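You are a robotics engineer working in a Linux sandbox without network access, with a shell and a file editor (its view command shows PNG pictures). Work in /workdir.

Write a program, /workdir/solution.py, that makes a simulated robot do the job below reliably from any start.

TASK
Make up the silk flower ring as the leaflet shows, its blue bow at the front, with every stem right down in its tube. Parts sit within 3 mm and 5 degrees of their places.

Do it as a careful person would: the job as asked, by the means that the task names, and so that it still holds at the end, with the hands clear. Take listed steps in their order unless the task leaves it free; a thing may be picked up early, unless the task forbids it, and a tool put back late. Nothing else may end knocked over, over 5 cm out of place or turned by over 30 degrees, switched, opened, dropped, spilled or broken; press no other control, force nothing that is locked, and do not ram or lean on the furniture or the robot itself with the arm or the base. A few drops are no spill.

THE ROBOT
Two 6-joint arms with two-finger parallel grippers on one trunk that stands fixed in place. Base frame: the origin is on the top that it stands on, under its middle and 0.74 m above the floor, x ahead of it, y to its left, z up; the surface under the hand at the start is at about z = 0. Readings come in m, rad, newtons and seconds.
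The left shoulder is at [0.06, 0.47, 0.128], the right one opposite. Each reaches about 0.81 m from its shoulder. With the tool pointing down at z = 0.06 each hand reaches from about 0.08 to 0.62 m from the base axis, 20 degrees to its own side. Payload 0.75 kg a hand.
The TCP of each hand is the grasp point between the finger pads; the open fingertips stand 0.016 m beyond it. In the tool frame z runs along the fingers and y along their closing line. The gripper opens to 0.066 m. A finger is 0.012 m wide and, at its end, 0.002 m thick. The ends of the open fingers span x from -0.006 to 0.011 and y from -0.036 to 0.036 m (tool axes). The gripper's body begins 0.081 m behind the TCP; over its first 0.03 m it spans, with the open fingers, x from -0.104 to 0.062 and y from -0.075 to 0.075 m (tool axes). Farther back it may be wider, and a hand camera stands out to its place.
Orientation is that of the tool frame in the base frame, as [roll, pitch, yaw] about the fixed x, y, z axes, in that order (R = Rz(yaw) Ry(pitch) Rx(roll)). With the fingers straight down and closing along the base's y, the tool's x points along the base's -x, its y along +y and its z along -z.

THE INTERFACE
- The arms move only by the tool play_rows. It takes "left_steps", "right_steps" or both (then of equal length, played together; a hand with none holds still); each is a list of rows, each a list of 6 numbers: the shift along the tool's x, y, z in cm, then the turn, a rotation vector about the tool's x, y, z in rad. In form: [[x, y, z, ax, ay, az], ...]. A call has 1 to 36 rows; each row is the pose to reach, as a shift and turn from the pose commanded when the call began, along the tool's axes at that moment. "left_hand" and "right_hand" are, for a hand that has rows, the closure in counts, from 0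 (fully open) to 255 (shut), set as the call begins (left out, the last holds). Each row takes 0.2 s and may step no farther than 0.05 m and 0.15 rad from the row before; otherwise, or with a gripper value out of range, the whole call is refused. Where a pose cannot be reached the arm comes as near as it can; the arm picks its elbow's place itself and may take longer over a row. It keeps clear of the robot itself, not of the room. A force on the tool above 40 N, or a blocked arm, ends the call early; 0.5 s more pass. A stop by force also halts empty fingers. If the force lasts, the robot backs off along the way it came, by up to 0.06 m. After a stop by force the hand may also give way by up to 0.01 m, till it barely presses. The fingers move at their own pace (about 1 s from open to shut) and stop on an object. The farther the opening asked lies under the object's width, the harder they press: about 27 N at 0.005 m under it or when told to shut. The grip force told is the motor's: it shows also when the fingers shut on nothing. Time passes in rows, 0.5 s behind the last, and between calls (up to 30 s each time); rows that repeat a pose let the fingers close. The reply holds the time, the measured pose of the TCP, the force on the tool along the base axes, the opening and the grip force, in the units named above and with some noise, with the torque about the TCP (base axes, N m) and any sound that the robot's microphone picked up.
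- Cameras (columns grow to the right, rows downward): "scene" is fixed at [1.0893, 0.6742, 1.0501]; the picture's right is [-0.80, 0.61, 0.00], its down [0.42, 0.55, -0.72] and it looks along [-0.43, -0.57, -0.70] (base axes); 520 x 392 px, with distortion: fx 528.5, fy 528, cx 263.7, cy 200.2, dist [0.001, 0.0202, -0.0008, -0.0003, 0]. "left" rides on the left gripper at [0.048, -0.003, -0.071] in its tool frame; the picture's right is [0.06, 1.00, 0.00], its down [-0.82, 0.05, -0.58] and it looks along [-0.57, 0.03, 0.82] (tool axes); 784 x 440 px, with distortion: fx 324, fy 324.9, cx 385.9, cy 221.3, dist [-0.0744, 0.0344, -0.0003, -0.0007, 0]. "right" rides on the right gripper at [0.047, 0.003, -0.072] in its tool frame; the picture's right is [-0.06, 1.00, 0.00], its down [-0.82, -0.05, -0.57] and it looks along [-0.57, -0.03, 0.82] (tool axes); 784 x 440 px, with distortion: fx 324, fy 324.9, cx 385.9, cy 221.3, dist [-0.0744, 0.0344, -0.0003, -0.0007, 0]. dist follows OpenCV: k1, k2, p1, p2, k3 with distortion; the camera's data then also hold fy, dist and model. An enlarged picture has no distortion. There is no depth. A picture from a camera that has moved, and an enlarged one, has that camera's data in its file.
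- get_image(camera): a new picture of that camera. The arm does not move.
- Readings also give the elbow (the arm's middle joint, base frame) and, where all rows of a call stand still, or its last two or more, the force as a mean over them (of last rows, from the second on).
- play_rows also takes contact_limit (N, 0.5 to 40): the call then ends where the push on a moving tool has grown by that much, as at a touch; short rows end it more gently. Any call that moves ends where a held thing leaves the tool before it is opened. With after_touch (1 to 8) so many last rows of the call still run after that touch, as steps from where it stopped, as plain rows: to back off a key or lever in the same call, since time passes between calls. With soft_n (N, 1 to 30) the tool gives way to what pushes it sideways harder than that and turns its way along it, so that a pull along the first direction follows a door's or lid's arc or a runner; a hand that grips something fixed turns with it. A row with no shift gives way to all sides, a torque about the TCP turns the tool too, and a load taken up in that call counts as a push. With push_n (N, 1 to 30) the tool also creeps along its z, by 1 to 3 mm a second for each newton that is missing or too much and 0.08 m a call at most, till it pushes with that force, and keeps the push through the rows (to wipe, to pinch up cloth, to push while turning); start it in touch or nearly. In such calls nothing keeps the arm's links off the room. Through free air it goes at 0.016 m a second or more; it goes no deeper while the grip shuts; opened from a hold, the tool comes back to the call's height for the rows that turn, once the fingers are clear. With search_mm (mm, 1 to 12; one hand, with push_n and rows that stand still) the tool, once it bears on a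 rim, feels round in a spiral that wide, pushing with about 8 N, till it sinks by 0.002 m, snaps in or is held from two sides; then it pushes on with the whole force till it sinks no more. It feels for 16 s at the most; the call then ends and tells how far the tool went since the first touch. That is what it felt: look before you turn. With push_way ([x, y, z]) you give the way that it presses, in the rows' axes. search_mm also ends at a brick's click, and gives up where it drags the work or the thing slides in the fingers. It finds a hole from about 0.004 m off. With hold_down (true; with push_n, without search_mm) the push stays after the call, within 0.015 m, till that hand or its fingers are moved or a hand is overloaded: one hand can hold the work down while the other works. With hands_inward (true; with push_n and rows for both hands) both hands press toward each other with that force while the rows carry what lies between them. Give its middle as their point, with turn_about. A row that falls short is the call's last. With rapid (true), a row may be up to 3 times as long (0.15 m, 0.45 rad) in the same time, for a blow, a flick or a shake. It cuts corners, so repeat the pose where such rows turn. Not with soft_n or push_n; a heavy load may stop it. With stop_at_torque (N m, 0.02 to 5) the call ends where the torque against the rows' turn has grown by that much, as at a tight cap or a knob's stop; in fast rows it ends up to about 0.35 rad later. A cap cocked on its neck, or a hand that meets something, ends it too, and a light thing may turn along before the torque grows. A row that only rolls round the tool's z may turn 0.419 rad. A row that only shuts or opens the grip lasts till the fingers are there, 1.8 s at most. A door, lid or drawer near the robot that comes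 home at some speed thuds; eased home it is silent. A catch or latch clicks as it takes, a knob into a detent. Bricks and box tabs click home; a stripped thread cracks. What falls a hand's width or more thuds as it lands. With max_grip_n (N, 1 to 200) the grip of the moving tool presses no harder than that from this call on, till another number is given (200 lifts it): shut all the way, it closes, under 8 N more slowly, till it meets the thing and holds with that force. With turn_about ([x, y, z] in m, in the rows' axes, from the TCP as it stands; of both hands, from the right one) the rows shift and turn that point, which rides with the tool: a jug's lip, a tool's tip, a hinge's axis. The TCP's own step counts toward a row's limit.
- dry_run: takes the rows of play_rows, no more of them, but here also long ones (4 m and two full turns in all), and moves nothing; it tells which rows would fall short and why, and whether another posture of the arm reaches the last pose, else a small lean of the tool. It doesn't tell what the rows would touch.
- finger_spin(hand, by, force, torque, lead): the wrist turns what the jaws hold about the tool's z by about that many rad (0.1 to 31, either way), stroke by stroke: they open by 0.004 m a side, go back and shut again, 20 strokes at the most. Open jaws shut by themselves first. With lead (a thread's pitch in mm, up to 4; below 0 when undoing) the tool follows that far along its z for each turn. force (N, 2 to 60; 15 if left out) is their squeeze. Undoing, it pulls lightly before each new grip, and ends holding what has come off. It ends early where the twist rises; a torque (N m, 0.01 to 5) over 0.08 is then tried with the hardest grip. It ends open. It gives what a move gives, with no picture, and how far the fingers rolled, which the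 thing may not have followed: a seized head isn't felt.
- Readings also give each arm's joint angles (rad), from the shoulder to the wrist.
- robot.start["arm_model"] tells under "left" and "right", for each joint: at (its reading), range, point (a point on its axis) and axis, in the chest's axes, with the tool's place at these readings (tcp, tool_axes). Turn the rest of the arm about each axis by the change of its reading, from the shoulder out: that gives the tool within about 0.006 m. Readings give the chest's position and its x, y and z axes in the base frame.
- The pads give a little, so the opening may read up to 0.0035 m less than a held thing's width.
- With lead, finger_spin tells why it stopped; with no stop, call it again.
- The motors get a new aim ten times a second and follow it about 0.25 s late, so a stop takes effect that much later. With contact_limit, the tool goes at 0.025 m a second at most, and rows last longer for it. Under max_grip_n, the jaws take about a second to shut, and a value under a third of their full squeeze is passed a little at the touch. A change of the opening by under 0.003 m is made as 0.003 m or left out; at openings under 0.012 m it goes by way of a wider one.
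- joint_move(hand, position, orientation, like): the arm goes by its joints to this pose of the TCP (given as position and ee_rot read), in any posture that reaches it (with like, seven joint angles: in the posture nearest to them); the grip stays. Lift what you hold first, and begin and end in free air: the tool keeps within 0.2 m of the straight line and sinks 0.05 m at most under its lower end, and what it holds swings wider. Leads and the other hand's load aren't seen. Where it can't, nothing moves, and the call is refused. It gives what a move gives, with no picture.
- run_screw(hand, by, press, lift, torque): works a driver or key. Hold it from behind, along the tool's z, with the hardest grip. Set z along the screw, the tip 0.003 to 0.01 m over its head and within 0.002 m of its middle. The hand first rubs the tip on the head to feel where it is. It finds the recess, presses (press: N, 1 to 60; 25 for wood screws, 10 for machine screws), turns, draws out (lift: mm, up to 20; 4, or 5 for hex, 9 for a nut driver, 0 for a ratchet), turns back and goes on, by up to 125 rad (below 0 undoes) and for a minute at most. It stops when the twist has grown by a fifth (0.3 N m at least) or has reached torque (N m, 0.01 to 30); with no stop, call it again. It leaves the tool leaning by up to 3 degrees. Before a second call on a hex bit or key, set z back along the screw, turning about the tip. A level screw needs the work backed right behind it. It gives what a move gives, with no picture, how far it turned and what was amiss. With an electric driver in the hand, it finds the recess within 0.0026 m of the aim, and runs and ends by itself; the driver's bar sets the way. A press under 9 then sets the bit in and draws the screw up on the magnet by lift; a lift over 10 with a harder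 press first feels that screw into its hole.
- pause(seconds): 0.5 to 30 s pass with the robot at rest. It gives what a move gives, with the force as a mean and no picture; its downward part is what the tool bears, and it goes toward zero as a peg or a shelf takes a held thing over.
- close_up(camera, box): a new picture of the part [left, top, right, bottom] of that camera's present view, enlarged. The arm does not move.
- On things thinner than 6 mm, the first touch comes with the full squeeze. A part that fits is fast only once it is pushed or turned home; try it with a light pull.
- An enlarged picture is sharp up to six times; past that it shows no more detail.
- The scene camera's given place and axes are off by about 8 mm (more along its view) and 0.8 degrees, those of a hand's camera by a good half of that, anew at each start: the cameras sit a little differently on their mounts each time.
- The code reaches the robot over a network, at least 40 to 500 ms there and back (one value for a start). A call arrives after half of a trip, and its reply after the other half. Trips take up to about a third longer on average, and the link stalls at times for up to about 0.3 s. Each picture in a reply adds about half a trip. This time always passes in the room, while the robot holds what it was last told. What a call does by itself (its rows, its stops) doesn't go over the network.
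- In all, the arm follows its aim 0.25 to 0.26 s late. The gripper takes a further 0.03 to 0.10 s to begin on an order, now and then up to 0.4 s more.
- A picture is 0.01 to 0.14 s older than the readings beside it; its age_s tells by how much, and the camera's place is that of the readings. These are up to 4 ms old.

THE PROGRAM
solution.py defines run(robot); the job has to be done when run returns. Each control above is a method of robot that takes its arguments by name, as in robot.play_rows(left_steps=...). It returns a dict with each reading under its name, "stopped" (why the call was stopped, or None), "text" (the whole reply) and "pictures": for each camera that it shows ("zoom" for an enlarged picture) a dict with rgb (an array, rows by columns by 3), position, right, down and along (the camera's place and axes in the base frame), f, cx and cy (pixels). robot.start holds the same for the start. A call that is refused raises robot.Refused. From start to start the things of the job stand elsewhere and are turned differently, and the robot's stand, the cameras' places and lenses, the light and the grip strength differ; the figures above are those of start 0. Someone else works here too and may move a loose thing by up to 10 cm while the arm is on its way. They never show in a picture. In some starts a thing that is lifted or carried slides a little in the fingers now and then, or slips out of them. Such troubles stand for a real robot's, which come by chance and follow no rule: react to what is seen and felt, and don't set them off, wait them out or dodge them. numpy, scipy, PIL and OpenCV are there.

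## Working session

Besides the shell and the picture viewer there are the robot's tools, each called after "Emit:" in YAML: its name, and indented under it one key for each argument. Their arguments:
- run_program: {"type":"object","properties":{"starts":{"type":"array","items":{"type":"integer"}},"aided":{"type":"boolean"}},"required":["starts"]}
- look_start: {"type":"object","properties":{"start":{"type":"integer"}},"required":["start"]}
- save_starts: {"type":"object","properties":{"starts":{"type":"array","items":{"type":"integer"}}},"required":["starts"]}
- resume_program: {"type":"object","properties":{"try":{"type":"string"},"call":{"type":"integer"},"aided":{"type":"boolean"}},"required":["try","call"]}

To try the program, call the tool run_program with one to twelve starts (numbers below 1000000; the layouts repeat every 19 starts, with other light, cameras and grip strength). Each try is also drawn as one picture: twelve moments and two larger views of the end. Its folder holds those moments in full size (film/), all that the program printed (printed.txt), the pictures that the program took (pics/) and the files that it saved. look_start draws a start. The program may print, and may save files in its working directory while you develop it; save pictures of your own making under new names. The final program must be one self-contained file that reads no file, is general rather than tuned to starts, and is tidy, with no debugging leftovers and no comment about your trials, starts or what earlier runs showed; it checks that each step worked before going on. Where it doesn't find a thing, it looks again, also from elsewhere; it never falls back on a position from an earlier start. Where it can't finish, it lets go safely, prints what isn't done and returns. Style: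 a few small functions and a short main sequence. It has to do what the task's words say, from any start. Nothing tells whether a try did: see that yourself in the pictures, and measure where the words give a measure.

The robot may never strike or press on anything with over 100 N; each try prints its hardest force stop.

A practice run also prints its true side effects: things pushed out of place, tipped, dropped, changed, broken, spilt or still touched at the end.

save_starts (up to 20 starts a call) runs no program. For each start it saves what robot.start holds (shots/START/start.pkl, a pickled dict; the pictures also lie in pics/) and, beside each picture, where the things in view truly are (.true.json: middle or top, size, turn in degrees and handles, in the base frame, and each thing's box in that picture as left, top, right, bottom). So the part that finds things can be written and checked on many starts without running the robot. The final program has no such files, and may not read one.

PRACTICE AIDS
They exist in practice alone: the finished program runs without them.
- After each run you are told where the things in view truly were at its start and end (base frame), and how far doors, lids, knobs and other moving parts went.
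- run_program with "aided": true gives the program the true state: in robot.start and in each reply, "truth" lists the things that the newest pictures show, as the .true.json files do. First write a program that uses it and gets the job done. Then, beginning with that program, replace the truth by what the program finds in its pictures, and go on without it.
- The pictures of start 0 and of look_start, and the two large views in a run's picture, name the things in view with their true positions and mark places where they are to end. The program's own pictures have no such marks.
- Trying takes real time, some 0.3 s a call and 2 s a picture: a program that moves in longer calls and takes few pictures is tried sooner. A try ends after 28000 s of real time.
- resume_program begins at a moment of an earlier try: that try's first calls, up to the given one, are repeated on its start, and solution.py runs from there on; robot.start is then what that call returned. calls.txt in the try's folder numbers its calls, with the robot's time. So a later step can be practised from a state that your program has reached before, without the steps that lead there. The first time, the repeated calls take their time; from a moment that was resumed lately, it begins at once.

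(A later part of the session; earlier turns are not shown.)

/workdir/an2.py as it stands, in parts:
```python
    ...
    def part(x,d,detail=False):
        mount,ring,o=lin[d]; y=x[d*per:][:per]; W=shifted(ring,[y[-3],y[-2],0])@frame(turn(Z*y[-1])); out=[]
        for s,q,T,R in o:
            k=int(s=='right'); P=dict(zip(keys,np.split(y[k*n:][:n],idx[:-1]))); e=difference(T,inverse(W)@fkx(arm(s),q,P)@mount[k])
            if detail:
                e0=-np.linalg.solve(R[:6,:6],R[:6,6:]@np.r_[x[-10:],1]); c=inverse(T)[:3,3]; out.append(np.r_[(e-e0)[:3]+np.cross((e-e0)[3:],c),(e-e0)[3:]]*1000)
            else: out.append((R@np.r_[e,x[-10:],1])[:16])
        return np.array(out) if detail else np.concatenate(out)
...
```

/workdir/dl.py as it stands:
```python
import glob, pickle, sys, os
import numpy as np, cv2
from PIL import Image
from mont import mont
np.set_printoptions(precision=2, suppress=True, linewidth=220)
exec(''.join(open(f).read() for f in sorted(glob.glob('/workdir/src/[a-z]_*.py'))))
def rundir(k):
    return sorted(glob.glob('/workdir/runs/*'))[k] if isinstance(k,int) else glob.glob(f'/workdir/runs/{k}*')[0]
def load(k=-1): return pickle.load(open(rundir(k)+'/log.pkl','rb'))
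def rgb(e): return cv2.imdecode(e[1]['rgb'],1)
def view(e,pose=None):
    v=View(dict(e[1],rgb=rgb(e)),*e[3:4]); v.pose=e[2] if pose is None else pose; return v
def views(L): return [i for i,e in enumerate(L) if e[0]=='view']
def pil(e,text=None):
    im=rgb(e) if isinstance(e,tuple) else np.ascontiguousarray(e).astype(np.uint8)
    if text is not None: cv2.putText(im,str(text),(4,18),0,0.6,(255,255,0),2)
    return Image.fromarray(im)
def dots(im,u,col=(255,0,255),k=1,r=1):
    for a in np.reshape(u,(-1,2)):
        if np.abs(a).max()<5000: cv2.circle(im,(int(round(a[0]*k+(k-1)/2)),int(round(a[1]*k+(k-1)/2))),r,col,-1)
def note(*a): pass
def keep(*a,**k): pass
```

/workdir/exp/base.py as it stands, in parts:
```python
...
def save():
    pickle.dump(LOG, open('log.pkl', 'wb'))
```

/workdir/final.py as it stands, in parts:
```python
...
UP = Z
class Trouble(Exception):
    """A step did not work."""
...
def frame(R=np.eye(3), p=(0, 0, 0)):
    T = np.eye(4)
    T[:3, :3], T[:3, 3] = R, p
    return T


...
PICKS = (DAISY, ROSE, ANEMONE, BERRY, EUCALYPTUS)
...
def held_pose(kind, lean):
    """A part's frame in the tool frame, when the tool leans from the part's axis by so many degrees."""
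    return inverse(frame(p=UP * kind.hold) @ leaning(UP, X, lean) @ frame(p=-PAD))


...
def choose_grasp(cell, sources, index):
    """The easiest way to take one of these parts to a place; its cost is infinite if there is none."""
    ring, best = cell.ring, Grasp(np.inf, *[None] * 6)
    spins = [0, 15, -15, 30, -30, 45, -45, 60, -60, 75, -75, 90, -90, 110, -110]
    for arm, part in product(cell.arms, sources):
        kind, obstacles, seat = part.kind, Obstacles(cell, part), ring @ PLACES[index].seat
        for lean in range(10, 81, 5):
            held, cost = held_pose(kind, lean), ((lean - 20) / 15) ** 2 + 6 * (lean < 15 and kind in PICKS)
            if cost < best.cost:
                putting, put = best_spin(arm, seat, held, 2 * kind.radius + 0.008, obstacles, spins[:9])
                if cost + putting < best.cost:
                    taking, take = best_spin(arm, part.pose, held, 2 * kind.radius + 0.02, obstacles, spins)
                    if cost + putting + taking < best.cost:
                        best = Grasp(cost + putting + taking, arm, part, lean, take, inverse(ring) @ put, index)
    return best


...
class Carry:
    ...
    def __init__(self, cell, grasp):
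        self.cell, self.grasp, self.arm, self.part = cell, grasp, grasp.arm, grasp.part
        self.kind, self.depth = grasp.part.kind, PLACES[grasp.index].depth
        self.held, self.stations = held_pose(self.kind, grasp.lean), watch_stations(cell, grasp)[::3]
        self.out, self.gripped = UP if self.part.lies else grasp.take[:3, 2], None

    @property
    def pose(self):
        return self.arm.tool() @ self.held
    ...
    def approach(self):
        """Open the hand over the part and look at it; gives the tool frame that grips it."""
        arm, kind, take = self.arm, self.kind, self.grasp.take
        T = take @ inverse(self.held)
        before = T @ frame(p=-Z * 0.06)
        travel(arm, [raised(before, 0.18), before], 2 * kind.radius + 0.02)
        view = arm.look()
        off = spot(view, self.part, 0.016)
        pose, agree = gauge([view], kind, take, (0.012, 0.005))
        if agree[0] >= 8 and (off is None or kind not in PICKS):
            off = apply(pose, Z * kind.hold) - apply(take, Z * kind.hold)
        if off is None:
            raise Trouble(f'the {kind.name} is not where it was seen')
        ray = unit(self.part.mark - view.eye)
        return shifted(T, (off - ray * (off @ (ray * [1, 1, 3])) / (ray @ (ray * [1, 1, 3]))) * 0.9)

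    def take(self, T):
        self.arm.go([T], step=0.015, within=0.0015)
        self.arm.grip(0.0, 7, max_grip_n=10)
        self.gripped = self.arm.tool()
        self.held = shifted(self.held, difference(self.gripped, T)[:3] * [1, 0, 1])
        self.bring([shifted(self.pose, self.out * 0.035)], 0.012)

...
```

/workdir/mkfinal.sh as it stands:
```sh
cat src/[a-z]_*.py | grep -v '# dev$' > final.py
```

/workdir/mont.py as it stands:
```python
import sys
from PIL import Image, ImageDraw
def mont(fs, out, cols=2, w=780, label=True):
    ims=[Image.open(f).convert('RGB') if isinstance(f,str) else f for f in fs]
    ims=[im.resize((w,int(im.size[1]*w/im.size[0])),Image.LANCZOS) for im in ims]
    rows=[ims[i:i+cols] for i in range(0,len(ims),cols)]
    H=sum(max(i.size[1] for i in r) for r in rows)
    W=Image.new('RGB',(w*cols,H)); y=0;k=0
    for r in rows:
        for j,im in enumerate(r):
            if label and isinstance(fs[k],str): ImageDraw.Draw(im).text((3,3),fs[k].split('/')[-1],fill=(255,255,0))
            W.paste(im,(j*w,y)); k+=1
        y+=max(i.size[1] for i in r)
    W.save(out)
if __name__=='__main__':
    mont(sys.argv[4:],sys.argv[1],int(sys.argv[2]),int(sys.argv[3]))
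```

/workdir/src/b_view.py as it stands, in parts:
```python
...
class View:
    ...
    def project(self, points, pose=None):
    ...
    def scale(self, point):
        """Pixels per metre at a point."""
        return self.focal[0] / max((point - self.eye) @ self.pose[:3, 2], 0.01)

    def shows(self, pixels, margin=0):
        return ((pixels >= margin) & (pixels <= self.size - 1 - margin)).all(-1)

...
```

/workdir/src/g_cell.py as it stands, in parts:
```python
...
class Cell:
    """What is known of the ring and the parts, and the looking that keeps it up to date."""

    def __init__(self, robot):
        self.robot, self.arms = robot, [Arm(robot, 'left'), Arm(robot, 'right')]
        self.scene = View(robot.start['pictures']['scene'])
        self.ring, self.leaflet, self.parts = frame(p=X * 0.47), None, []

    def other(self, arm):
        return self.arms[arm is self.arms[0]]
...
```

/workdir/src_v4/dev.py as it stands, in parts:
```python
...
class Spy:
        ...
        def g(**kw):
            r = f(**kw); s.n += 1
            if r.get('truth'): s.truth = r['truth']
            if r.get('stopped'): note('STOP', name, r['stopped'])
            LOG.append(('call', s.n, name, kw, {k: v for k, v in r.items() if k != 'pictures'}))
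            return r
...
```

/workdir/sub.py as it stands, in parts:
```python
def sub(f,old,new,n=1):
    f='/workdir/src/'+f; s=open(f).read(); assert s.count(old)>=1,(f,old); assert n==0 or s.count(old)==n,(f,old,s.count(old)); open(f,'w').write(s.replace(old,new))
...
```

View /workdir/runs/018_start11007/film.png

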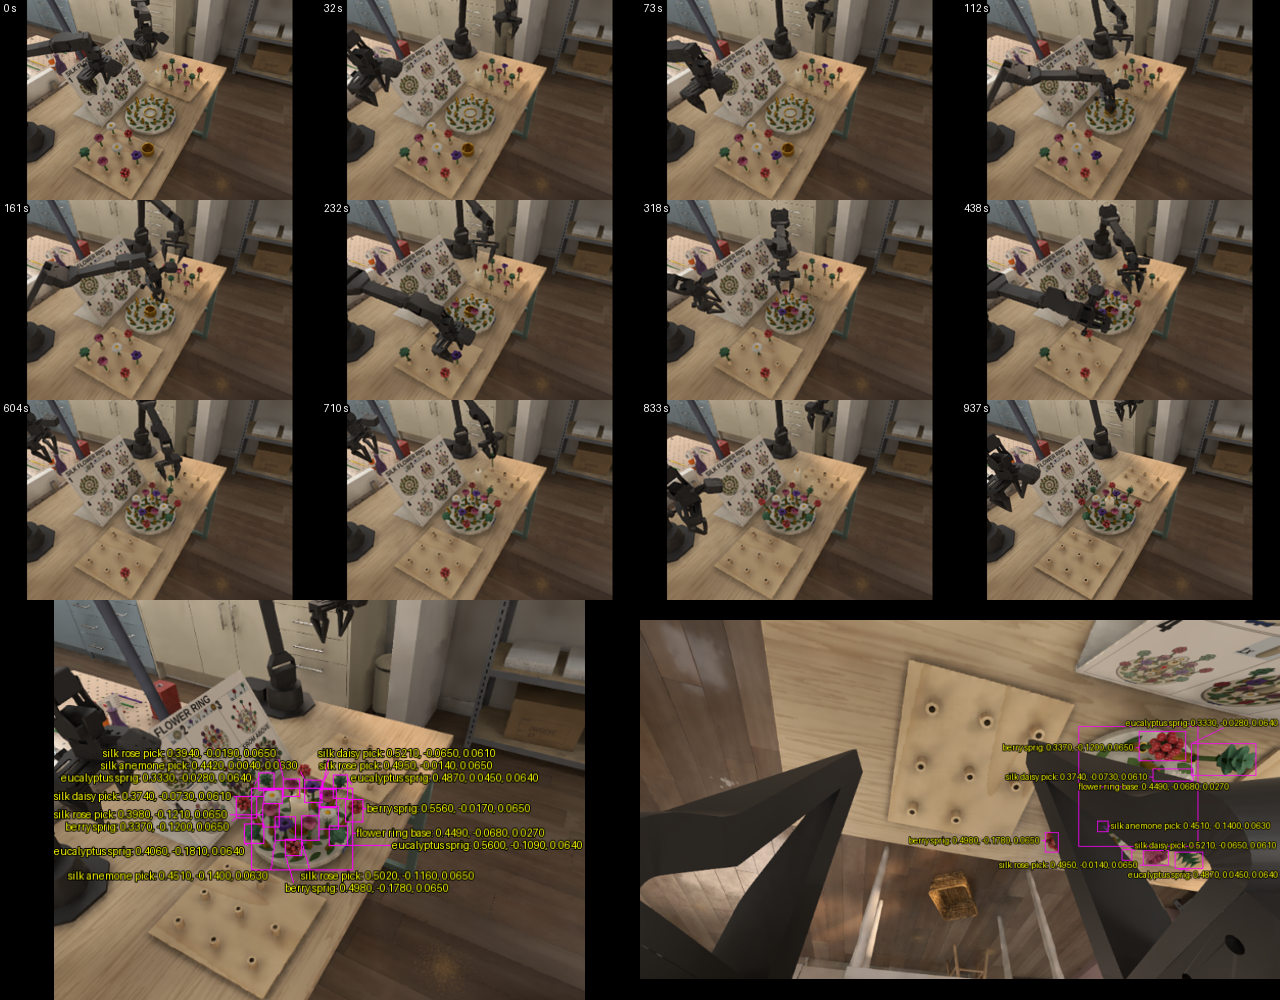

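```bash
cd /workdir; python3 - <<'EOF'
from sub import *
sub('g_cell.py',"self.ring, self.leaflet, self.parts = frame(p=X * 0.47), None, []","self.ring, self.leaflet, self.parts, self.grasps = frame(p=X * 0.47), None, [], []")
sub('g_cell.py','"""What is known of the ring and the parts, and the looking that keeps it up to date."""','"""What is known of the ring, the parts and the grasps so far, and the looking that keeps it up to date."""')
sub('f_plan.py',"""            held, cost = held_pose(kind, lean), ((lean - 20) / 15) ** 2 + 6 * (lean < 15 and kind in PICKS)
""","""            held, alike = held_pose(kind, lean), sum(abs(lean - other) < 10 for other in tried)
            cost = ((lean - 20) / 15) ** 2 + 6 * (lean < 15 and kind in PICKS) + 8 * max(alike - 1, 0)
""")
sub('f_plan.py',"""        for lean in range(10, 81, 5):
""","""        tried = [grasp.lean for grasp in cell.grasps if grasp.index == index and grasp.arm is arm]
        for lean in range(10, 81, 5):
""")
sub('f_plan.py','''"""The easiest way to take one of these parts to a place; its cost is infinite if there is none."""''','''"""The easiest way to take one of these parts to a place, shunning what failed twice; else an infinite cost."""''')
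sub('h_job.py',"""        self.out, self.gripped = UP if self.part.lies else grasp.take[:3, 2], None
""","""        self.out, self.gripped = UP if self.part.lies else grasp.take[:3, 2], None
        self.found_again = any(np.linalg.norm((g.take - grasp.take)[:3, 3]) < 0.005 for g in cell.grasps)
        cell.grasps.append(grasp)
""")
sub('h_job.py',"""        if off is None:
            raise Trouble(f'the {kind.name} is not where it was seen')
""","""        if off is None and self.found_again:
            return T
        if off is None:
            raise Trouble(f'the {kind.name} is not where it was seen')
""")
EOF
sh mk.sh; python3 -c "import solution"; sh mkfinal.sh; awk 'length>120{print FILENAME": "FNR": "length": "$0}' final.py; python3 unused.py
```

```text
unused ['_', '__init__']
undefined ['trouble']
```

Emit:
run_program:
  starts: [11008,30004,30014,30015,30006,30007]
  aided: true

```text
start 11008: the program ran to its end; ended at 854 s after 527 calls; force stops 0; side effects: none; picture: runs/020_start11008/film.png
truly, at the start (base frame, m): flower ring base middle [0.49, -0.035, 0.027], turned 94.0 degrees; silk daisy pick middle [0.46, -0.359, 0.05], turned 89.0 degrees; silk rose pick middle [0.538, 0.18, 0.054], turned 95.0 degrees; silk anemone pick middle [0.431, 0.325, 0.052], turned 95.0 degrees; silk rose pick middle [0.455, -0.436, 0.054], turned 89.0 degrees; silk daisy pick middle [0.372, -0.279, 0.05], turned 89.0 degrees; silk rose pick middle [0.438, 0.251, 0.054], turned 95.0 degrees; silk anemone pick middle [0.548, -0.357, 0.052], turned 89.0 degrees; silk rose pick middle [0.37, -0.357, 0.054], turned 89.0 degrees; eucalyptus sprig middle [0.444, 0.17, 0.054], turned 95.0 degrees; berry sprig middle [0.549,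 -0.436, 0.055], turned 89.0 degrees; eucalyptus sprig middle [0.365, -0.434, 0.054], turned 89.0 degrees; berry sprig middle [0.525, 0.335, 0.055], turned 95.0 degrees; eucalyptus sprig middle [0.341, 0.318, 0.054], turned 95.0 degrees; berry sprig middle [0.462, -0.281, 0.055], turned 89.0 degrees; eucalyptus sprig middle [0.527, 0.255, 0.054], turned 95.0 degrees
truly, at the end (base frame, m): flower ring base middle [0.49, -0.035, 0.027], turned 94.0 degrees; silk daisy pick middle [0.415, -0.04, 0.061], turned 168.0 degrees; silk rose pick middle [0.536, 0.022, 0.065], turned 98.0 degrees; silk anemone pick middle [0.484, 0.038, 0.063], turned 117.0 degrees; silk rose pick middle [0.542, -0.084, 0.065], turned 122.0 degrees; silk daisy pick middle [0.561, -0.029, 0.061], turned 131.0 degrees; silk rose pick middle [0.433, 0.012, 0.065], turned 76.0 degrees; silk anemone pick middle [0.492, -0.108, 0.063], turned 84.0 degrees; silk rose pick middle [0.44, -0.09, 0.065], turned 130.0 degrees; eucalyptus sprig middle [0.526, 0.079, 0.064], turned 108.0 degrees; berry sprig middle [0.542, -0.143, 0.065], turned 105.0 degrees; eucalyptus sprig middle [0.602, -0.073, 0.064], turned 174.0 degrees; berry sprig middle [0.596, 0.019, 0.065], turned 127.0 degrees; eucalyptus sprig middle [0.374, 0.003, 0.064], turned 57.0 degrees; berry sprig middle [0.38, -0.089, 0.065], turned 118.0 degrees; eucalyptus sprig middle [0.45, -0.149, 0.064], turned -10.0 degrees
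The flower ring is made up.

start 30004: the program ran to its end; ended at 985 s after 516 calls; force stops 0; side effects: none; picture: runs/020_start30004/film.png
truly, at the start (base frame, m): flower ring base middle [0.454, -0.055, 0.027], turned 88.0 degrees; silk daisy pick middle [0.47, -0.329, 0.05], turned 90.0 degrees; silk rose pick middle [0.556, 0.183, 0.054], turned 96.0 degrees; silk anemone pick middle [0.446, 0.325, 0.052], turned 96.0 degrees; silk rose pick middle [0.467, -0.406, 0.054], turned 90.0 degrees; silk daisy pick middle [0.379, -0.251, 0.05], turned 90.0 degrees; silk rose pick middle [0.455, 0.251, 0.054], turned 96.0 degrees; silk anemone pick middle [0.558, -0.325, 0.052], turned 90.0 degrees; silk rose pick middle [0.38, -0.329, 0.054], turned 90.0 degrees; eucalyptus sprig middle [0.463, 0.17, 0.054], turned 96.0 degrees; berry sprig middle [0.561, -0.404, 0.055], turned 90.0 degrees; eucalyptus sprig middle [0.377, -0.406, 0.054], turned 90.0 degrees; berry sprig middle [0.539, 0.338, 0.055], turned 96.0 degrees; eucalyptus sprig middle [0.356, 0.316, 0.054], turned 96.0 degrees; berry sprig middle [0.469, -0.251, 0.055], turned 90.0 degrees; eucalyptus sprig middle [0.544, 0.258, 0.054], turned 96.0 degrees
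truly, at the end (base frame, m): flower ring base middle [0.454, -0.055, 0.027], turned 88.0 degrees; silk daisy pick middle [0.523, -0.057, 0.061], turned 128.0 degrees; silk rose pick middle [0.505, -0.005, 0.065], turned 95.0 degrees; silk anemone pick middle [0.455, 0.018, 0.063], turned 114.0 degrees; silk rose pick middle [0.5, -0.109, 0.065], turned 120.0 degrees; silk daisy pick middle [0.38, -0.052, 0.061], turned 138.0 degrees; silk rose pick middle [0.403, -0.002, 0.065], turned 87.0 degrees; silk anemone pick middle [0.45, -0.129, 0.063], turned 84.0 degrees; silk rose pick middle [0.4, -0.105, 0.065], turned 128.0 degrees; eucalyptus sprig middle [0.402, -0.165, 0.064], turned -14.0 degrees; berry sprig middle [0.339, -0.098, 0.065], turned 153.0 degrees; eucalyptus sprig middle [0.561, -0.104, 0.064], turned 121.0 degrees; berry sprig middle [0.565, -0.012, 0.065], turned 131.0 degrees; eucalyptus sprig middle [0.342, -0.005, 0.064], turned 36.0 degrees; berry sprig middle [0.494, -0.168, 0.065], turned 80.0 degrees; eucalyptus sprig middle [0.501, 0.055, 0.064], turned 94.0 degrees
The flower ring is made up.

start 30014: the program ran to its end; ended at 986 s after 534 calls; force stops 0; side effects: none; picture: runs/020_start30014/film.png
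truly, at the start (base frame, m): flower ring base middle [0.456, -0.059, 0.027], turned 89.0 degrees; silk daisy pick middle [0.472, -0.342, 0.05], turned 94.0 degrees; silk rose pick middle [0.563, 0.183, 0.054], turned 99.0 degrees; silk anemone pick middle [0.447, 0.321, 0.052], turned 99.0 degrees; silk rose pick middle [0.475, -0.419, 0.054], turned 94.0 degrees; silk daisy pick middle [0.376, -0.271, 0.05], turned 94.0 degrees; silk rose pick middle [0.459, 0.248, 0.054], turned 99.0 degrees; silk anemone pick middle [0.56, -0.332, 0.052], turned 94.0 degrees; silk rose pick middle [0.382, -0.349, 0.054], turned 94.0 degrees; eucalyptus sprig middle [0.47, 0.167, 0.054], turned 99.0 degrees; berry sprig middle [0.568, -0.41, 0.055], turned 94.0 degrees; eucalyptus sprig middle [0.385, -0.426, 0.054], turned 94.0 degrees; berry sprig middle [0.539, 0.338, 0.055], turned 99.0 degrees; eucalyptus sprig middle [0.358, 0.308, 0.054], turned 99.0 degrees; berry sprig middle [0.466, -0.265, 0.055], turned 94.0 degrees; eucalyptus sprig middle [0.547, 0.258, 0.054], turned 99.0 degrees
truly, at the end (base frame, m): flower ring base middle [0.456, -0.059, 0.027], turned 89.0 degrees; silk daisy pick middle [0.38, -0.057, 0.061], turned 158.0 degrees; silk rose pick middle [0.506, -0.01, 0.065], turned 96.0 degrees; silk anemone pick middle [0.456, 0.014, 0.063], turned 114.0 degrees; silk rose pick middle [0.504, -0.111, 0.065], turned 125.0 degrees; silk daisy pick middle [0.526, -0.061, 0.061], turned 88.0 degrees; silk rose pick middle [0.402, -0.005, 0.065], turned 87.0 degrees; silk anemone pick middle [0.451, -0.132, 0.063], turned 89.0 degrees; silk rose pick middle [0.401, -0.108, 0.065], turned 134.0 degrees; eucalyptus sprig middle [0.404, -0.169, 0.064],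 turned 15.0 degrees; berry sprig middle [0.34, -0.103, 0.065], turned 165.0 degrees; eucalyptus sprig middle [0.563, -0.107, 0.064], turned 97.0 degrees; berry sprig middle [0.566, -0.015, 0.065], turned 57.0 degrees; eucalyptus sprig middle [0.343, -0.01, 0.064], turned 35.0 degrees; berry sprig middle [0.497, -0.172, 0.065], turned 97.0 degrees; eucalyptus sprig middle [0.501, 0.051, 0.064], turned 95.0 degrees
The flower ring is made up.

start 30015: the program ran to its end; ended at 1514 s after 812 calls; force stops 0; side effects: none; picture: runs/020_start30015/film.png
truly, at the start (base frame, m): flower ring base middle [0.479, -0.056, 0.027], turned 86.0 degrees; silk daisy pick middle [0.461, -0.339, 0.05], turned 92.0 degrees; silk rose pick middle [0.529, 0.161, 0.054], turned 89.0 degrees; silk anemone pick middle [0.439, 0.317, 0.052], turned 89.0 degrees; silk rose pick middle [0.461, -0.416, 0.054], turned 92.0 degrees; silk daisy pick middle [0.368, -0.264, 0.05], turned 92.0 degrees; silk rose pick middle [0.438, 0.242, 0.054], turned 88.0 degrees; silk anemone pick middle [0.549, -0.332, 0.052], turned 92.0 degrees; silk rose pick middle [0.371, -0.342, 0.054], turned 92.0 degrees; eucalyptus sprig middle [0.435, 0.161, 0.054], turned 89.0 degrees; berry sprig middle [0.555, -0.411, 0.055], turned 92.0 degrees; eucalyptus sprig middle [0.371, -0.419, 0.054], turned 92.0 degrees; berry sprig middle [0.533, 0.317, 0.055], turned 89.0 degrees; eucalyptus sprig middle [0.349, 0.32, 0.054], turned 89.0 degrees; berry sprig middle [0.458, -0.261, 0.055], turned 92.0 degrees; eucalyptus sprig middle [0.527, 0.237, 0.054], turned 89.0 degrees
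truly, at the end (base frame, m): flower ring base middle [0.479, -0.056, 0.027], turned 86.0 degrees; silk daisy pick middle [0.404, -0.051, 0.061], turned 154.0 degrees; silk rose pick middle [0.533, -0.009, 0.065], turned 106.0 degrees; silk anemone pick middle [0.483, 0.016, 0.063], turned 107.0 degrees; silk rose pick middle [0.525, -0.111, 0.065], turned 121.0 degrees; silk daisy pick middle [0.55, -0.062, 0.061], turned 83.0 degrees; silk rose pick middle [0.43, -0.001, 0.065], turned 82.0 degrees; silk anemone pick middle [0.472, -0.13, 0.063], turned 86.0 degrees; silk rose pick middle [0.422, -0.105, 0.065], turned 98.0 degrees; eucalyptus sprig middle [0.423, -0.164, 0.064], turned 24.0 degrees; berry sprig middle [0.515, -0.171, 0.065], turned 96.0 degrees; eucalyptus sprig middle [0.584, -0.11, 0.064], turned 79.0 degrees; berry sprig middle [0.591, -0.018, 0.065], turned 138.0 degrees; eucalyptus sprig middle [0.369, -0.003, 0.064], turned 46.0 degrees; berry sprig middle [0.362, -0.095, 0.065], turned 125.0 degrees; eucalyptus sprig middle [0.53, 0.051, 0.064], turned 88.0 degrees
Looking again: stopped in row 4 (left hand): the held thing left the tool; the commanded pose is now the measured one
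Looking again: no candle can be taken to its place
Looking again: the candle is not between the fingers
Looking again: the candle is not where it was seen
Looking again: the candle is not where it was seen
Looking again: no candle can be taken to its place
Giving up: a step of the leaflet cannot be finished
Not in place: candle (place 17)

start 30006: the program ran to its end; ended at 953 s after 571 calls; force stops 0; side effects: none; picture: runs/020_start30006/film.png
truly, at the start (base frame, m): flower ring base middle [0.499, -0.024, 0.027], turned 90.0 degrees; silk daisy pick middle [0.459, -0.349, 0.05], turned 88.0 degrees; silk rose pick middle [0.557, 0.176, 0.054], turned 91.0 degrees; silk anemone pick middle [0.46, 0.328, 0.052], turned 91.0 degrees; silk rose pick middle [0.453, -0.426, 0.054], turned 88.0 degrees; silk daisy pick middle [0.371, -0.268, 0.05], turned 88.0 degrees; silk rose pick middle [0.463, 0.253, 0.054], turned 91.0 degrees; silk anemone pick middle [0.547, -0.348, 0.052], turned 88.0 degrees; silk rose pick middle [0.369, -0.347, 0.054], turned 88.0 degrees; eucalyptus sprig middle [0.463, 0.172, 0.054], turned 91.0 degrees; berry sprig middle [0.548, -0.427, 0.055], turned 88.0 degrees; eucalyptus sprig middle [0.363, -0.423, 0.054], turned 88.0 degrees; berry sprig middle [0.554, 0.332, 0.055], turned 91.0 degrees; eucalyptus sprig middle [0.37, 0.327, 0.054], turned 91.0 degrees; berry sprig middle [0.461, -0.272, 0.055], turned 88.0 degrees; eucalyptus sprig middle [0.552, 0.252, 0.054], turned 91.0 degrees
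truly, at the end (base frame, m): flower ring base middle [0.499, -0.024, 0.027], turned 90.0 degrees; silk daisy pick middle [0.424, -0.024, 0.061], turned 172.0 degrees; silk rose pick middle [0.55, 0.027, 0.065], turned 109.0 degrees; silk anemone pick middle [0.498, 0.049, 0.063], turned 112.0 degrees; silk rose pick middle [0.548, -0.078, 0.065], turned 122.0 degrees; silk daisy pick middle [0.569, -0.025, 0.061], turned 127.0 degrees; silk rose pick middle [0.446, 0.026, 0.065], turned 85.0 degrees; silk anemone pick middle [0.498, -0.098, 0.063], turned 86.0 degrees; silk rose pick middle [0.446, -0.075, 0.065], turned 129.0 degrees; eucalyptus sprig middle [0.45, -0.135, 0.064], turned 8.0 degrees; berry sprig middle [0.385, -0.07, 0.065], turned 145.0 degrees; eucalyptus sprig middle [0.608, -0.071, 0.064], turned 59.0 degrees; berry sprig middle [0.608, 0.021, 0.065], turned 135.0 degrees; eucalyptus sprig middle [0.386, 0.022, 0.064], turned 52.0 degrees; berry sprig middle [0.543, -0.136, 0.065], turned 97.0 degrees; eucalyptus sprig middle [0.543, 0.086, 0.064], turned 91.0 degrees
Looking again: the candle cup is not where it was seen
The flower ring is made up.

start 30007: the program ran to its end; ended at 1055 s after 577 calls; force stops 0; side effects: none; picture: runs/020_start30007/film.png
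truly, at the start (base frame, m): flower ring base middle [0.449, -0.068, 0.027], turned 93.0 degrees; silk daisy pick middle [0.462, -0.343, 0.05], turned 90.0 degrees; silk rose pick middle [0.538, 0.159, 0.054], turned 84.0 degrees; silk anemone pick middle [0.46, 0.321, 0.052], turned 84.0 degrees; silk rose pick middle [0.459, -0.42, 0.054], turned 90.0 degrees; silk daisy pick middle [0.372, -0.265, 0.05], turned 90.0 degrees; silk rose pick middle [0.454, 0.247, 0.054], turned 84.0 degrees; silk anemone pick middle [0.55, -0.339, 0.052], turned 90.0 degrees; silk rose pick middle [0.372, -0.343, 0.054], turned 90.0 degrees; eucalyptus sprig middle [0.445, 0.166, 0.054], turned 84.0 degrees; berry sprig middle [0.553, -0.418, 0.055], turned 90.0 degrees; eucalyptus sprig middle [0.369, -0.42, 0.054], turned 90.0 degrees; berry sprig middle [0.554, 0.314, 0.055], turned 84.0 degrees; eucalyptus sprig middle [0.371, 0.331, 0.054], turned 84.0 degrees; berry sprig middle [0.462, -0.265, 0.055], turned 90.0 degrees; eucalyptus sprig middle [0.542, 0.235, 0.054], turned 84.0 degrees
truly, at the end (base frame, m): flower ring base middle [0.449, -0.068, 0.027], turned 93.0 degrees; silk daisy pick middle [0.373, -0.071, 0.061], turned 169.0 degrees; silk rose pick middle [0.494, -0.016, 0.065], turned 99.0 degrees; silk anemone pick middle [0.443, 0.004, 0.063], turned 115.0 degrees; silk rose pick middle [0.502, -0.117, 0.065], turned 121.0 degrees; silk daisy pick middle [0.52, -0.064, 0.061], turned 84.0 degrees; silk rose pick middle [0.392, -0.019, 0.065], turned 74.0 degrees; silk anemone pick middle [0.451, -0.141, 0.063], turned 100.0 degrees; silk rose pick middle [0.398, -0.122, 0.065], turned 129.0 degrees; eucalyptus sprig middle [0.333, -0.028, 0.064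], turned 39.0 degrees; berry sprig middle [0.498, -0.177, 0.065], turned 98.0 degrees; eucalyptus sprig middle [0.56, -0.109, 0.064], turned 80.0 degrees; berry sprig middle [0.556, -0.017, 0.065], turned 104.0 degrees; eucalyptus sprig middle [0.406, -0.181, 0.064], turned -46.0 degrees; berry sprig middle [0.337, -0.12, 0.065], turned 145.0 degrees; eucalyptus sprig middle [0.487, 0.045, 0.064], turned 82.0 degrees
The flower ring is made up.
```

```bash
cd /workdir; n=$(grep -n "JOB 17" runs/020_start30015/notes.txt | head -1 | cut -d: -f1); tail -n +$n runs/020_start30015/notes.txt | grep -v "reg\|shown\|track" | cut -c1-190; cat t23.py
```

```text
[957] JOB 17 17 candle left 35 2.43 [344.52 173.64  10.11]
[957]    worth 0.27
[963]    shank [22] [-0.19 -0.16  0.  ] [-0.7   0.19 -1.13]
[965]    width 42. [ 1.74 -0.97  0.    1.56  1.88  8.05]
[969] STOP play_rows stopped in row 4 (left hand): the held thing left the tool; the commanded pose is now the measured one
[973] TROUBLE stopped in row 4 (left hand): the held thing left the tool; the commanded pose is now the measured one
[1025] parts 17
[1066]    fallen? candle [542.94 -56.57  99.52] [0.   1.   0.07] [17, 17, 22, 25]
[1066]    fallen? candle [397.64 -43.73  99.39] [-0.03 -0.96 -0.28] [6, 7, 9, 9]
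[1066]    fallen? candle [ 449.63 -408.25   31.29] [-0.45 -0.89  0.07] [5, 9, 9, 12]
[1066]    fallen? candle [ 448.77 -330.04   30.19] [-0.88  0.43 -0.2 ] [8, 8, 8, 12]
[1066]    fallen? candle [ 360.1  -409.61   30.53] [-0.95  0.25  0.19] [15, 15, 18, 18]
[1066]    fallen? candle [440.92 324.64  32.24] [-0.65  0.75  0.09] [13, 14, 15, 19]
[1066]    fallen? candle [530.85 320.15  29.5 ] [-0.97  0.19  0.12] [10, 10, 11, 17]
[1066]    fallen? candle [351.37 328.12  29.72] [-0.99 -0.15  0.09] [17, 17, 19, 24]
[1066]    fallen? candle [ 358.92 -331.46   30.09] [-0.93 -0.32 -0.16] [9, 10, 11, 13]
[1066]    fallen? candle [719.73 185.38  62.59] [ 0.79 -0.33  0.52] [5, 5, 5, 11]
[1066]    fallen? candle [ 447.5  -251.61   28.18] [-0.97 -0.24  0.08] [7, 7, 9, 12]
[1066]    fallen? candle [ 357.47 -253.84   30.7 ] [-0.85  0.5  -0.16] [7, 9, 10, 12]
[1066] parts 17
[1107]    fallen? candle [542.88 -56.58  99.48] [-0.02  1.    0.06] [12, 19, 20, 22]
[1107]    fallen? candle [397.55 -43.51  99.37] [ 0.93 -0.36  0.06] [9, 14, 15, 17]
[1107]    fallen? candle [ 448.58 -330.02   30.36] [-0.88  0.42 -0.24] [7, 7, 8, 13]
[1107]    fallen? candle [ 449.62 -408.     30.68] [-0.45 -0.85 -0.26] [4, 7, 13, 19]
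[1107]    fallen? candle [ 360.1  -409.61   30.53] [-0.82 -0.58  0.05] [12, 16, 17, 19]
[1107]    fallen? candle [ 358.65 -331.68   30.77] [-0.87  0.48 -0.12] [9, 9, 12, 15]
[1107]    fallen? candle [296.41  40.12  22.8 ] [-0.37  0.91  0.18] [16, 19, 19, 19]
[1107]    fallen? candle [440.92 324.64  32.24] [-0.52  0.85 -0.01] [12, 13, 17, 20]
[1107]    fallen? candle [530.85 320.15  29.5 ] [-0.94  0.33  0.11] [15, 16, 18, 19]
[1107]    fallen? candle [347.41 250.58  30.7 ] [-0.86 -0.49 -0.14] [12, 14, 19, 25]
[1107]    fallen? candle [351.37 328.12  29.72] [0.46 0.87 0.18] [9, 12, 15, 21]
[1107]    fallen? candle [437.21 247.32  32.27] [-0.74  0.63 -0.24] [16, 17, 22, 25]
[1107]    fallen? candle [719.73 185.38  62.59] [ 0.8  -0.33  0.5 ] [5, 7, 11, 17]
[1107]    fallen? candle [ 447.5  -251.61   28.18] [-0.95 -0.31  0.03] [10, 12, 25, 25]
[1107]    fallen? candle [ 357.47 -253.84   30.7 ] [-0.36 -0.92 -0.15] [7, 7, 10, 16]
[1107] parts 17
[1107] TROUBLE no candle can be taken to its place
[1159] parts 17
[1200]    fallen? candle [542.81 -56.64  99.55] [-0.04  1.    0.03] [9, 17, 17, 21]
[1200]    fallen? candle [397.64 -44.03  99.43] [-0.02 -0.97 -0.26] [7, 8, 9, 9]
[1200]    fallen? candle [ 449.53 -408.38   31.51] [-0.46 -0.86 -0.19] [7, 11, 14, 15]
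[1200]    fallen? candle [ 359.9  -409.61   31.08] [-0.95  0.25  0.19] [10, 12, 17, 21]
[1200]    fallen? candle [440.82 324.33  30.39] [-0.81  0.52  0.28] [7, 11, 14, 19]
[1200]    fallen? candle [530.94 320.32  30.19] [-0.97  0.12  0.23] [15, 15, 15, 25]
[1200]    fallen? candle [ 448.3  -330.45   31.37] [-0.89  0.4  -0.24] [8, 9, 11, 12]
[1200]    fallen? candle [351.31 328.34  30.2 ] [-0.96 -0.22 -0.18] [13, 16, 19, 20]
[1200]    fallen? candle [ 358.57 -331.95   31.16] [-0.98 -0.21 -0.08] [11, 12, 14, 21]
[1200]    fallen? candle [720.99 187.29  66.36] [ 0.82 -0.35  0.45] [1, 2, 9, 18]
[1200]    fallen? candle [297.1   40.91  26.15] [-0.72 -0.64 -0.27] [7, 10, 17, 19]
[1200]    fallen? candle [434.   168.46  28.31] [-0.85  0.5   0.15] [19, 21, 24, 24]
[1200]    fallen? candle [ 357.46 -254.23   31.07] [-0.86  0.49 -0.14] [4, 6, 6, 7]
[1200] parts 18
[1200] JOB 17 17 candle left 50 22.27 [518.02 116.29  13.63]
[1200]    worth 0.24
[1206]    shank [15] [0.34 0.46 0.4 ] None
[1208]    width 0. [ -4.1    2.23  -1.18  -3.2  -11.6   11.73]
[1210] TROUBLE the candle is not between the fingers
[1263] parts 18
[1263] JOB 17 17 candle right 30 0.45 [ 661.64 -249.47   12.68]
[1263]    worth 0.32
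[1269]    shank [0] [0. 0. 0.] None
[1269] TROUBLE the candle is not where it was seen
[1321] parts 17
[1362]    fallen? candle [542.88 -56.65  99.46] [-0.01  1.    0.04] [13, 14, 19, 19]
[1362]    fallen? candle [397.77 -44.03  99.38] [ 0.   -0.99 -0.15] [6, 7, 8, 21]
[1362]    fallen? candle [ 449.47 -408.38   31.76] [-0.42 -0.9   0.09] [6, 6, 9, 15]
[1362]    fallen? candle [440.73 324.41  31.34] [-0.81  0.5   0.3 ] [13, 15, 18, 24]
[1362]    fallen? candle [530.64 320.49  30.49] [-0.93  0.23  0.27] [9, 10, 10, 12]
[1362]    fallen? candle [ 448.48 -330.29   30.98] [-0.89  0.41 -0.19] [7, 8, 9, 9]
[1362]    fallen? candle [ 359.97 -409.43   30.37] [-0.95  0.26  0.19] [9, 10, 14, 19]
[1362]    fallen? candle [351.36 328.34  29.94] [-0.96 -0.24 -0.14] [16, 20, 21, 21]
[1362]    fallen? candle [719.67 186.11  62.56] [ 0.76 -0.33  0.56] [3, 6, 7, 8]
[1362]    fallen? candle [297.07  40.65  25.72] [-0.69 -0.68 -0.25] [7, 9, 16, 19]
[1362]    fallen? candle [ 615.24 -212.79  108.29] [0.65 0.48 0.59] [4, 5, 11, 14]
[1362]    fallen? candle [ 357.51 -254.06   31.01] [-0.88  0.44 -0.16] [8, 11, 14, 14]
[1362] parts 18
[1362] JOB 17 17 candle left 55 23.56 [447.61 350.6   45.35]
[1362]    worth 0.27
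[1368]    shank [6] [ 0.05 -0.45  0.41] None
[1368] TROUBLE the candle is not where it was seen
[1420] parts 17
[1461]    fallen? candle [542.98 -56.55  99.51] [-0.02  1.    0.07] [9, 10, 14, 15]
[1461]    fallen? candle [397.71 -44.06  99.5 ] [ 0.01 -0.96 -0.27] [5, 6, 9, 16]
[1461]    fallen? candle [ 449.41 -408.38   32.  ] [-0.45 -0.89  0.12] [11, 11, 12, 23]
[1461]    fallen? candle [ 360.02 -409.51   30.63] [-0.96  0.26  0.13] [10, 11, 14, 15]
[1461]    fallen? candle [ 448.49 -330.24   30.82] [-0.89  0.41 -0.18] [2, 3, 3, 9]
[1461]    fallen? candle [530.87 320.25  29.87] [-0.86  0.28  0.42] [11, 12, 13, 14]
[1461]    fallen? candle [440.83 324.4   30.32] [-0.82  0.5   0.29] [13, 13, 20, 20]
[1461]    fallen? candle [351.1  328.47  30.17] [-0.96 -0.22 -0.16] [11, 13, 14, 16]
[1461]    fallen? candle [720.62 187.95  65.19] [ 0.72 -0.28  0.64] [3, 5, 12, 18]
[1461]    fallen? candle [297.2   40.56  25.29] [-0.84  0.47  0.28] [7, 9, 12, 16]
[1461]    fallen? candle [ 358.91 -332.16   32.07] [-0.98 -0.17 -0.12] [6, 8, 14, 18]
[1461]    fallen? candle [ 357.63 -253.66   29.28] [-0.85  0.51 -0.12] [5, 8, 12, 13]
[1461] parts 17
[1502]    fallen? candle [542.92 -56.6   99.47] [-0.03  1.    0.07] [14, 16, 16, 20]
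[1502]    fallen? candle [397.65 -43.89  99.37] [-0.01 -0.99 -0.15] [8, 10, 11, 19]
[1502]    fallen? candle [ 449.42 -408.08   31.06] [-0.33 -0.94  0.03] [10, 10, 15, 24]
[1502]    fallen? candle [ 448.48 -330.25   30.71] [-0.86  0.47 -0.2 ] [10, 14, 17, 20]
[1502]    fallen? candle [ 358.85 -332.1    31.26] [-0.95 -0.21 -0.21] [12, 13, 14, 22]
[1502]    fallen? candle [296.41  40.47  24.05] [-0.34  0.91  0.25] [8, 10, 14, 17]
[1502]    fallen? candle [ 360.02 -409.51   30.63] [-0.81 -0.58  0.03] [6, 10, 17, 19]
[1502]    fallen? candle [347.1  250.7   30.65] [-0.87 -0.43 -0.23] [10, 11, 13, 18]
[1502]    fallen? candle [530.87 320.25  29.87] [-0.68  0.73 -0.1 ] [11, 12, 16, 18]
[1502]    fallen? candle [440.83 324.4   30.32] [-0.54  0.83 -0.1 ] [6, 7, 9, 10]
[1502]    fallen? candle [351.1  328.47  30.17] [0.39 0.92 0.08] [8, 11, 12, 17]
[1502]    fallen? candle [ 357.64 -254.03   30.21] [-0.31 -0.92 -0.24] [11, 17, 18, 19]
[1502]    fallen? candle [720.62 187.95  65.19] [-0.96 -0.06 -0.27] [0, 3, 4, 4]
[1502]    fallen? candle [204.9  -66.65  13.4 ] [-0.96 -0.14  0.23] [9, 11, 12, 12]
[1502] parts 17
[1502] TROUBLE no candle can be taken to its place
[1554] parts 17
[1595]    fallen? candle [542.88 -56.62  99.5 ] [0.01 1.   0.06] [11, 14, 15, 17]
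[1595]    fallen? candle [397.72 -43.96  99.4 ] [-0.01 -0.97 -0.24] [6, 8, 8, 17]
[1595]    fallen? candle [ 449.72 -408.2    30.95] [-0.43 -0.88  0.19] [11, 12, 12, 14]
[1595]    fallen? candle [ 360.11 -409.83   31.  ] [-0.96  0.25  0.13] [11, 13, 16, 18]
[1595]    fallen? candle [440.85 324.43  31.44] [-0.79  0.55  0.27] [12, 13, 14, 18]
[1595]    fallen? candle [530.77 320.11  29.54] [-0.92  0.26  0.29] [7, 10, 11, 16]
[1595]    fallen? candle [ 448.35 -331.09   32.25] [-0.88  0.41 -0.22] [7, 10, 11, 20]
[1595]    fallen? candle [351.21 328.44  30.11] [-0.99 -0.11  0.07] [12, 17, 25, 25]
[1595]    fallen? candle [720.45 187.97  65.3 ] [ 0.8  -0.35  0.48] [3, 15, 16, 16]
[1595]    fallen? candle [296.83  40.36  24.97] [-0.48 -0.87 -0.11] [6, 8, 10, 24]
[1595]    fallen? candle [ 659.02 -241.68  114.08] [ 0.75 -0.04  0.66] [4, 4, 5, 7]
[1595]    fallen? candle [ 359.05 -332.45   31.5 ] [-0.98 -0.19 -0.08] [8, 11, 12, 20]
[1595]    fallen? candle [ 357.55 -254.37   31.89] [-0.88  0.44 -0.19] [7, 8, 9, 9]
[1595] parts 17
[1636]    fallen? candle [542.79 -56.67  99.45] [-0.02  1.    0.06] [13, 18, 23, 24]
[1636]    fallen? candle [397.6  -43.72  99.34] [ 0.95 -0.31  0.01] [9, 12, 13, 14]
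[1636]    fallen? candle [ 449.7  -407.96   30.38] [-0.42 -0.9  -0.12] [10, 10, 12, 20]
[1636]    fallen? candle [ 448.25 -330.89   32.05] [-0.88  0.41 -0.22] [6, 6, 11, 17]
[1636]    fallen? candle [ 360.11 -409.83   31.  ] [-0.63 -0.76 -0.13] [8, 10, 17, 22]
[1636]    fallen? candle [ 358.65 -331.92   30.94] [-0.98 -0.17 -0.08] [11, 14, 14, 17]
[1636]    fallen? candle [296.45  40.21  23.37] [-0.38  0.91  0.16] [13, 14, 15, 22]
[1636]    fallen? candle [440.85 324.43  31.44] [-0.64  0.77  0.02] [8, 10, 14, 17]
[1636]    fallen? candle [530.77 320.11  29.54] [-0.7   0.71  0.05] [11, 12, 19, 23]
[1636]    fallen? candle [351.21 328.44  30.11] [0.43 0.9  0.02] [6, 6, 8, 10]
[1636]    fallen? candle [346.87 251.28  31.6 ] [-0.92 -0.3  -0.25] [8, 13, 17, 20]
[1636]    fallen? candle [720.45 187.97  65.3 ] [-0.98 -0.01 -0.19] [2, 6, 6, 18]
[1636]    fallen? candle [ 659.02 -241.68  114.08] [ 0.76 -0.03  0.65] [5, 6, 7, 9]
[1636]    fallen? candle [ 357.55 -254.37   31.89] [-0.87  0.46 -0.15] [8, 11, 18, 20]
[1636] parts 17
[1636] GIVE UP a step of the leaflet cannot be finished
from dl import *
L=load(sys.argv[1]); a,b=int(sys.argv[2]),int(sys.argv[3])
ims=[]
for i in range(a,b):
    e=L[i]
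    if e[0]=='view': ims.append(cv2.resize(np.array(pil(e,i)),(520,292)))
    if e[0]=='call' and e[2]=='play_rows':
        s='left' if 'left_steps' in e[3] else 'right'; r=e[4]; o='right' if s=='left' else 'left'
        print(i,s,len(e[3][s+'_steps']),np.array(e[3][s+'_steps'][-1]),np.array(r[s+'_position'])*1000,np.array(r[s+'_ft_force']),np.array(r[s+'_joint angles']),r['stopped'], '' if len(sys.argv)<5 else r['text'][:300])
while len(ims)%3: ims.append(ims[0]*0)
Image.fromarray(np.vstack([np.hstack(ims[i:i+3]) for i in range(0,len(ims),3)])).save('v/m.png')
```

View /workdir/runs/020_start30015/film.png

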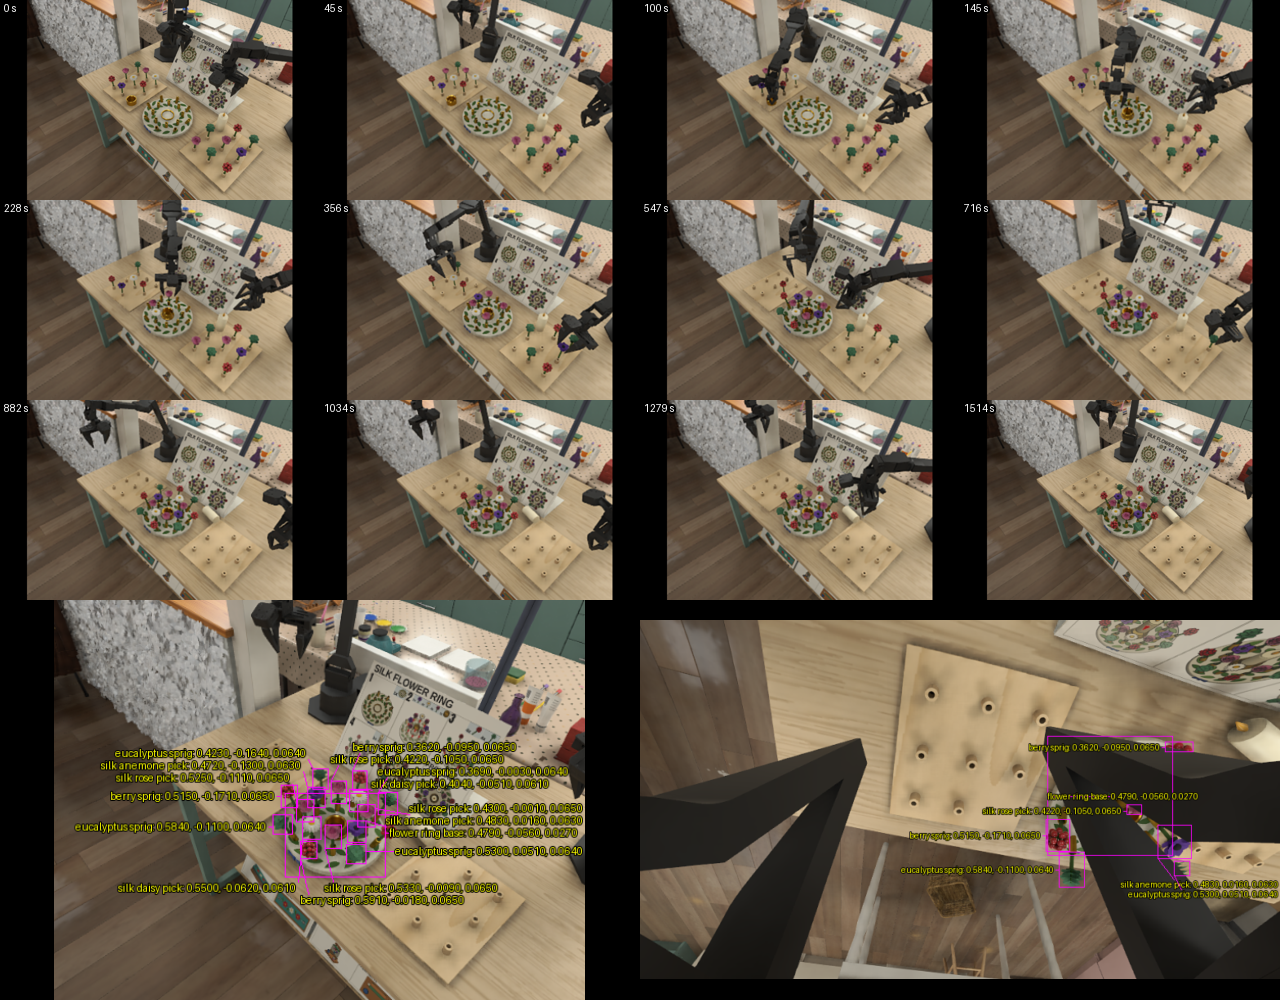

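```bash
cd /workdir; for f in runs/0*/notes.txt; do awk -v f=${f:5:14} '/JOB/{j=$3" "$5" "$6; g=0} /gauge/{g++} /left the tool/&&/STOP/||/not between/{print f, j, "gauges:",g, substr($0,1,70)}' $f; done | grep -v "^016" | cut -c1-150; ls runs | wc -l; ls runs | cut -c1-3 | uniq -c | tr '\n' ' '; cat gv.py | head -30
```

```text
007_start3/not  gauges:  [158] STOP play_rows stopped in row 6 (right hand): the held thing lef
011_start8/not 16 cup right gauges: 0 [69] STOP play_rows stopped in row 5 (right hand): the held thing left
013_start8/not 13 eucalyptus sprig gauges: 0 [1203] TROUBLE the eucalyptus sprig is not between the fingers
013_start8/not 11 eucalyptus sprig gauges: 0 [1263] TROUBLE the eucalyptus sprig is not between the fingers
014_start4002/ 17 candle left gauges: 0 [1321] STOP play_rows stopped in row 6 (left hand): the held thing lef
017_start11002 16 candle cup gauges: 0 [104] STOP play_rows stopped in row 5 (right hand): the held thing lef
020_start30015 17 candle left gauges: 0 [969] STOP play_rows stopped in row 4 (left hand): the held thing left
020_start30015 17 candle left gauges: 0 [1210] TROUBLE the candle is not between the fingers
72
      1 002       1 003       2 004       1 005       1 006       1 007       3 008       6 009       2 010       2 011       4 012      10 013       6 014       6 015       6 016       8 017       6 018       6 020 from dl import *
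K={k.name:k for k in (*PICKS,CUP,CANDLE)}
def show(L,e,size=(520,292)):
    ims=[]
    for i,T in zip(e[1]['ids'],e[1]['poses']):
        v=view(L[i],T); im=np.ascontiguousarray(v.rgb).astype(np.uint8); k=K[e[1]['kind']]; P=e[1].get('pose',e[1].get('part'))
        u=v.project(apply(P,np.outer(np.linspace(0,k.length,12),UP))); dots(im,u)
        c=v.project(apply(P,UP*0.035)); w=int(np.clip(v.scale(apply(P,UP*0.035))*0.11,130,392)); h=w*size[1]//size[0]; x=int(np.clip(c[0]-w,0,784-2*w)); y=int(np.clip(c[1]-h,0,440-2*h))
        im=cv2.resize(im[y:y+2*h,x:x+2*w],size,interpolation=cv2.INTER_CUBIC); ims.append(np.array(pil(im,f"{i} {e[0]} {e[1].get('tag','')}")))
    while len(ims)<3: ims.append(ims[0]*0)
    return np.vstack(ims)
if __name__=='__main__':
    L=load(sys.argv[1]); a,b=int(sys.argv[2]),int(sys.argv[3])
    E=[e for e in L[a:b] if e[0] in ('gauge','done')]
    E=[e for k,e in enumerate(E) if not (k+1<len(E) and E[k+1][1]['ids'][0]==e[1]['ids'][0])]
    Image.fromarray(np.hstack([show(L,e,(420,292)) for e in E]) if 0 else np.hstack([show(L,e,(400,225)) for e in E])).save('v/m.png')
```

```bash
cd /workdir; python3 - <<'EOF'
from dl import *
L=load('020_start30015')
S=[e[1] for e in L if e[0]=='survey'][2]
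ims=[]
c=np.array([0.315,0.085,0.021])
for i,p in zip(S['ids'],S['poses']):
    v=view(L[i],p); u=v.project(c)
    if v.shows(u):
        s=v.scale(c)*0.08
        M=np.array([[128/s,0,128-u[0]*128/s],[0,128/s,128-u[1]*128/s]])
        ims.append(np.array(pil(cv2.warpAffine(rgb(L[i]),M,(256,256)),i)))
print(len(ims),len(S['ids']))
ims=ims[:20]
while len(ims)%5: ims.append(ims[0]*0)
Image.fromarray(np.vstack([np.hstack(ims[i:i+5]) for i in range(0,len(ims),5)])).save('v/m.png')
EOF
```

```text
27 33
```

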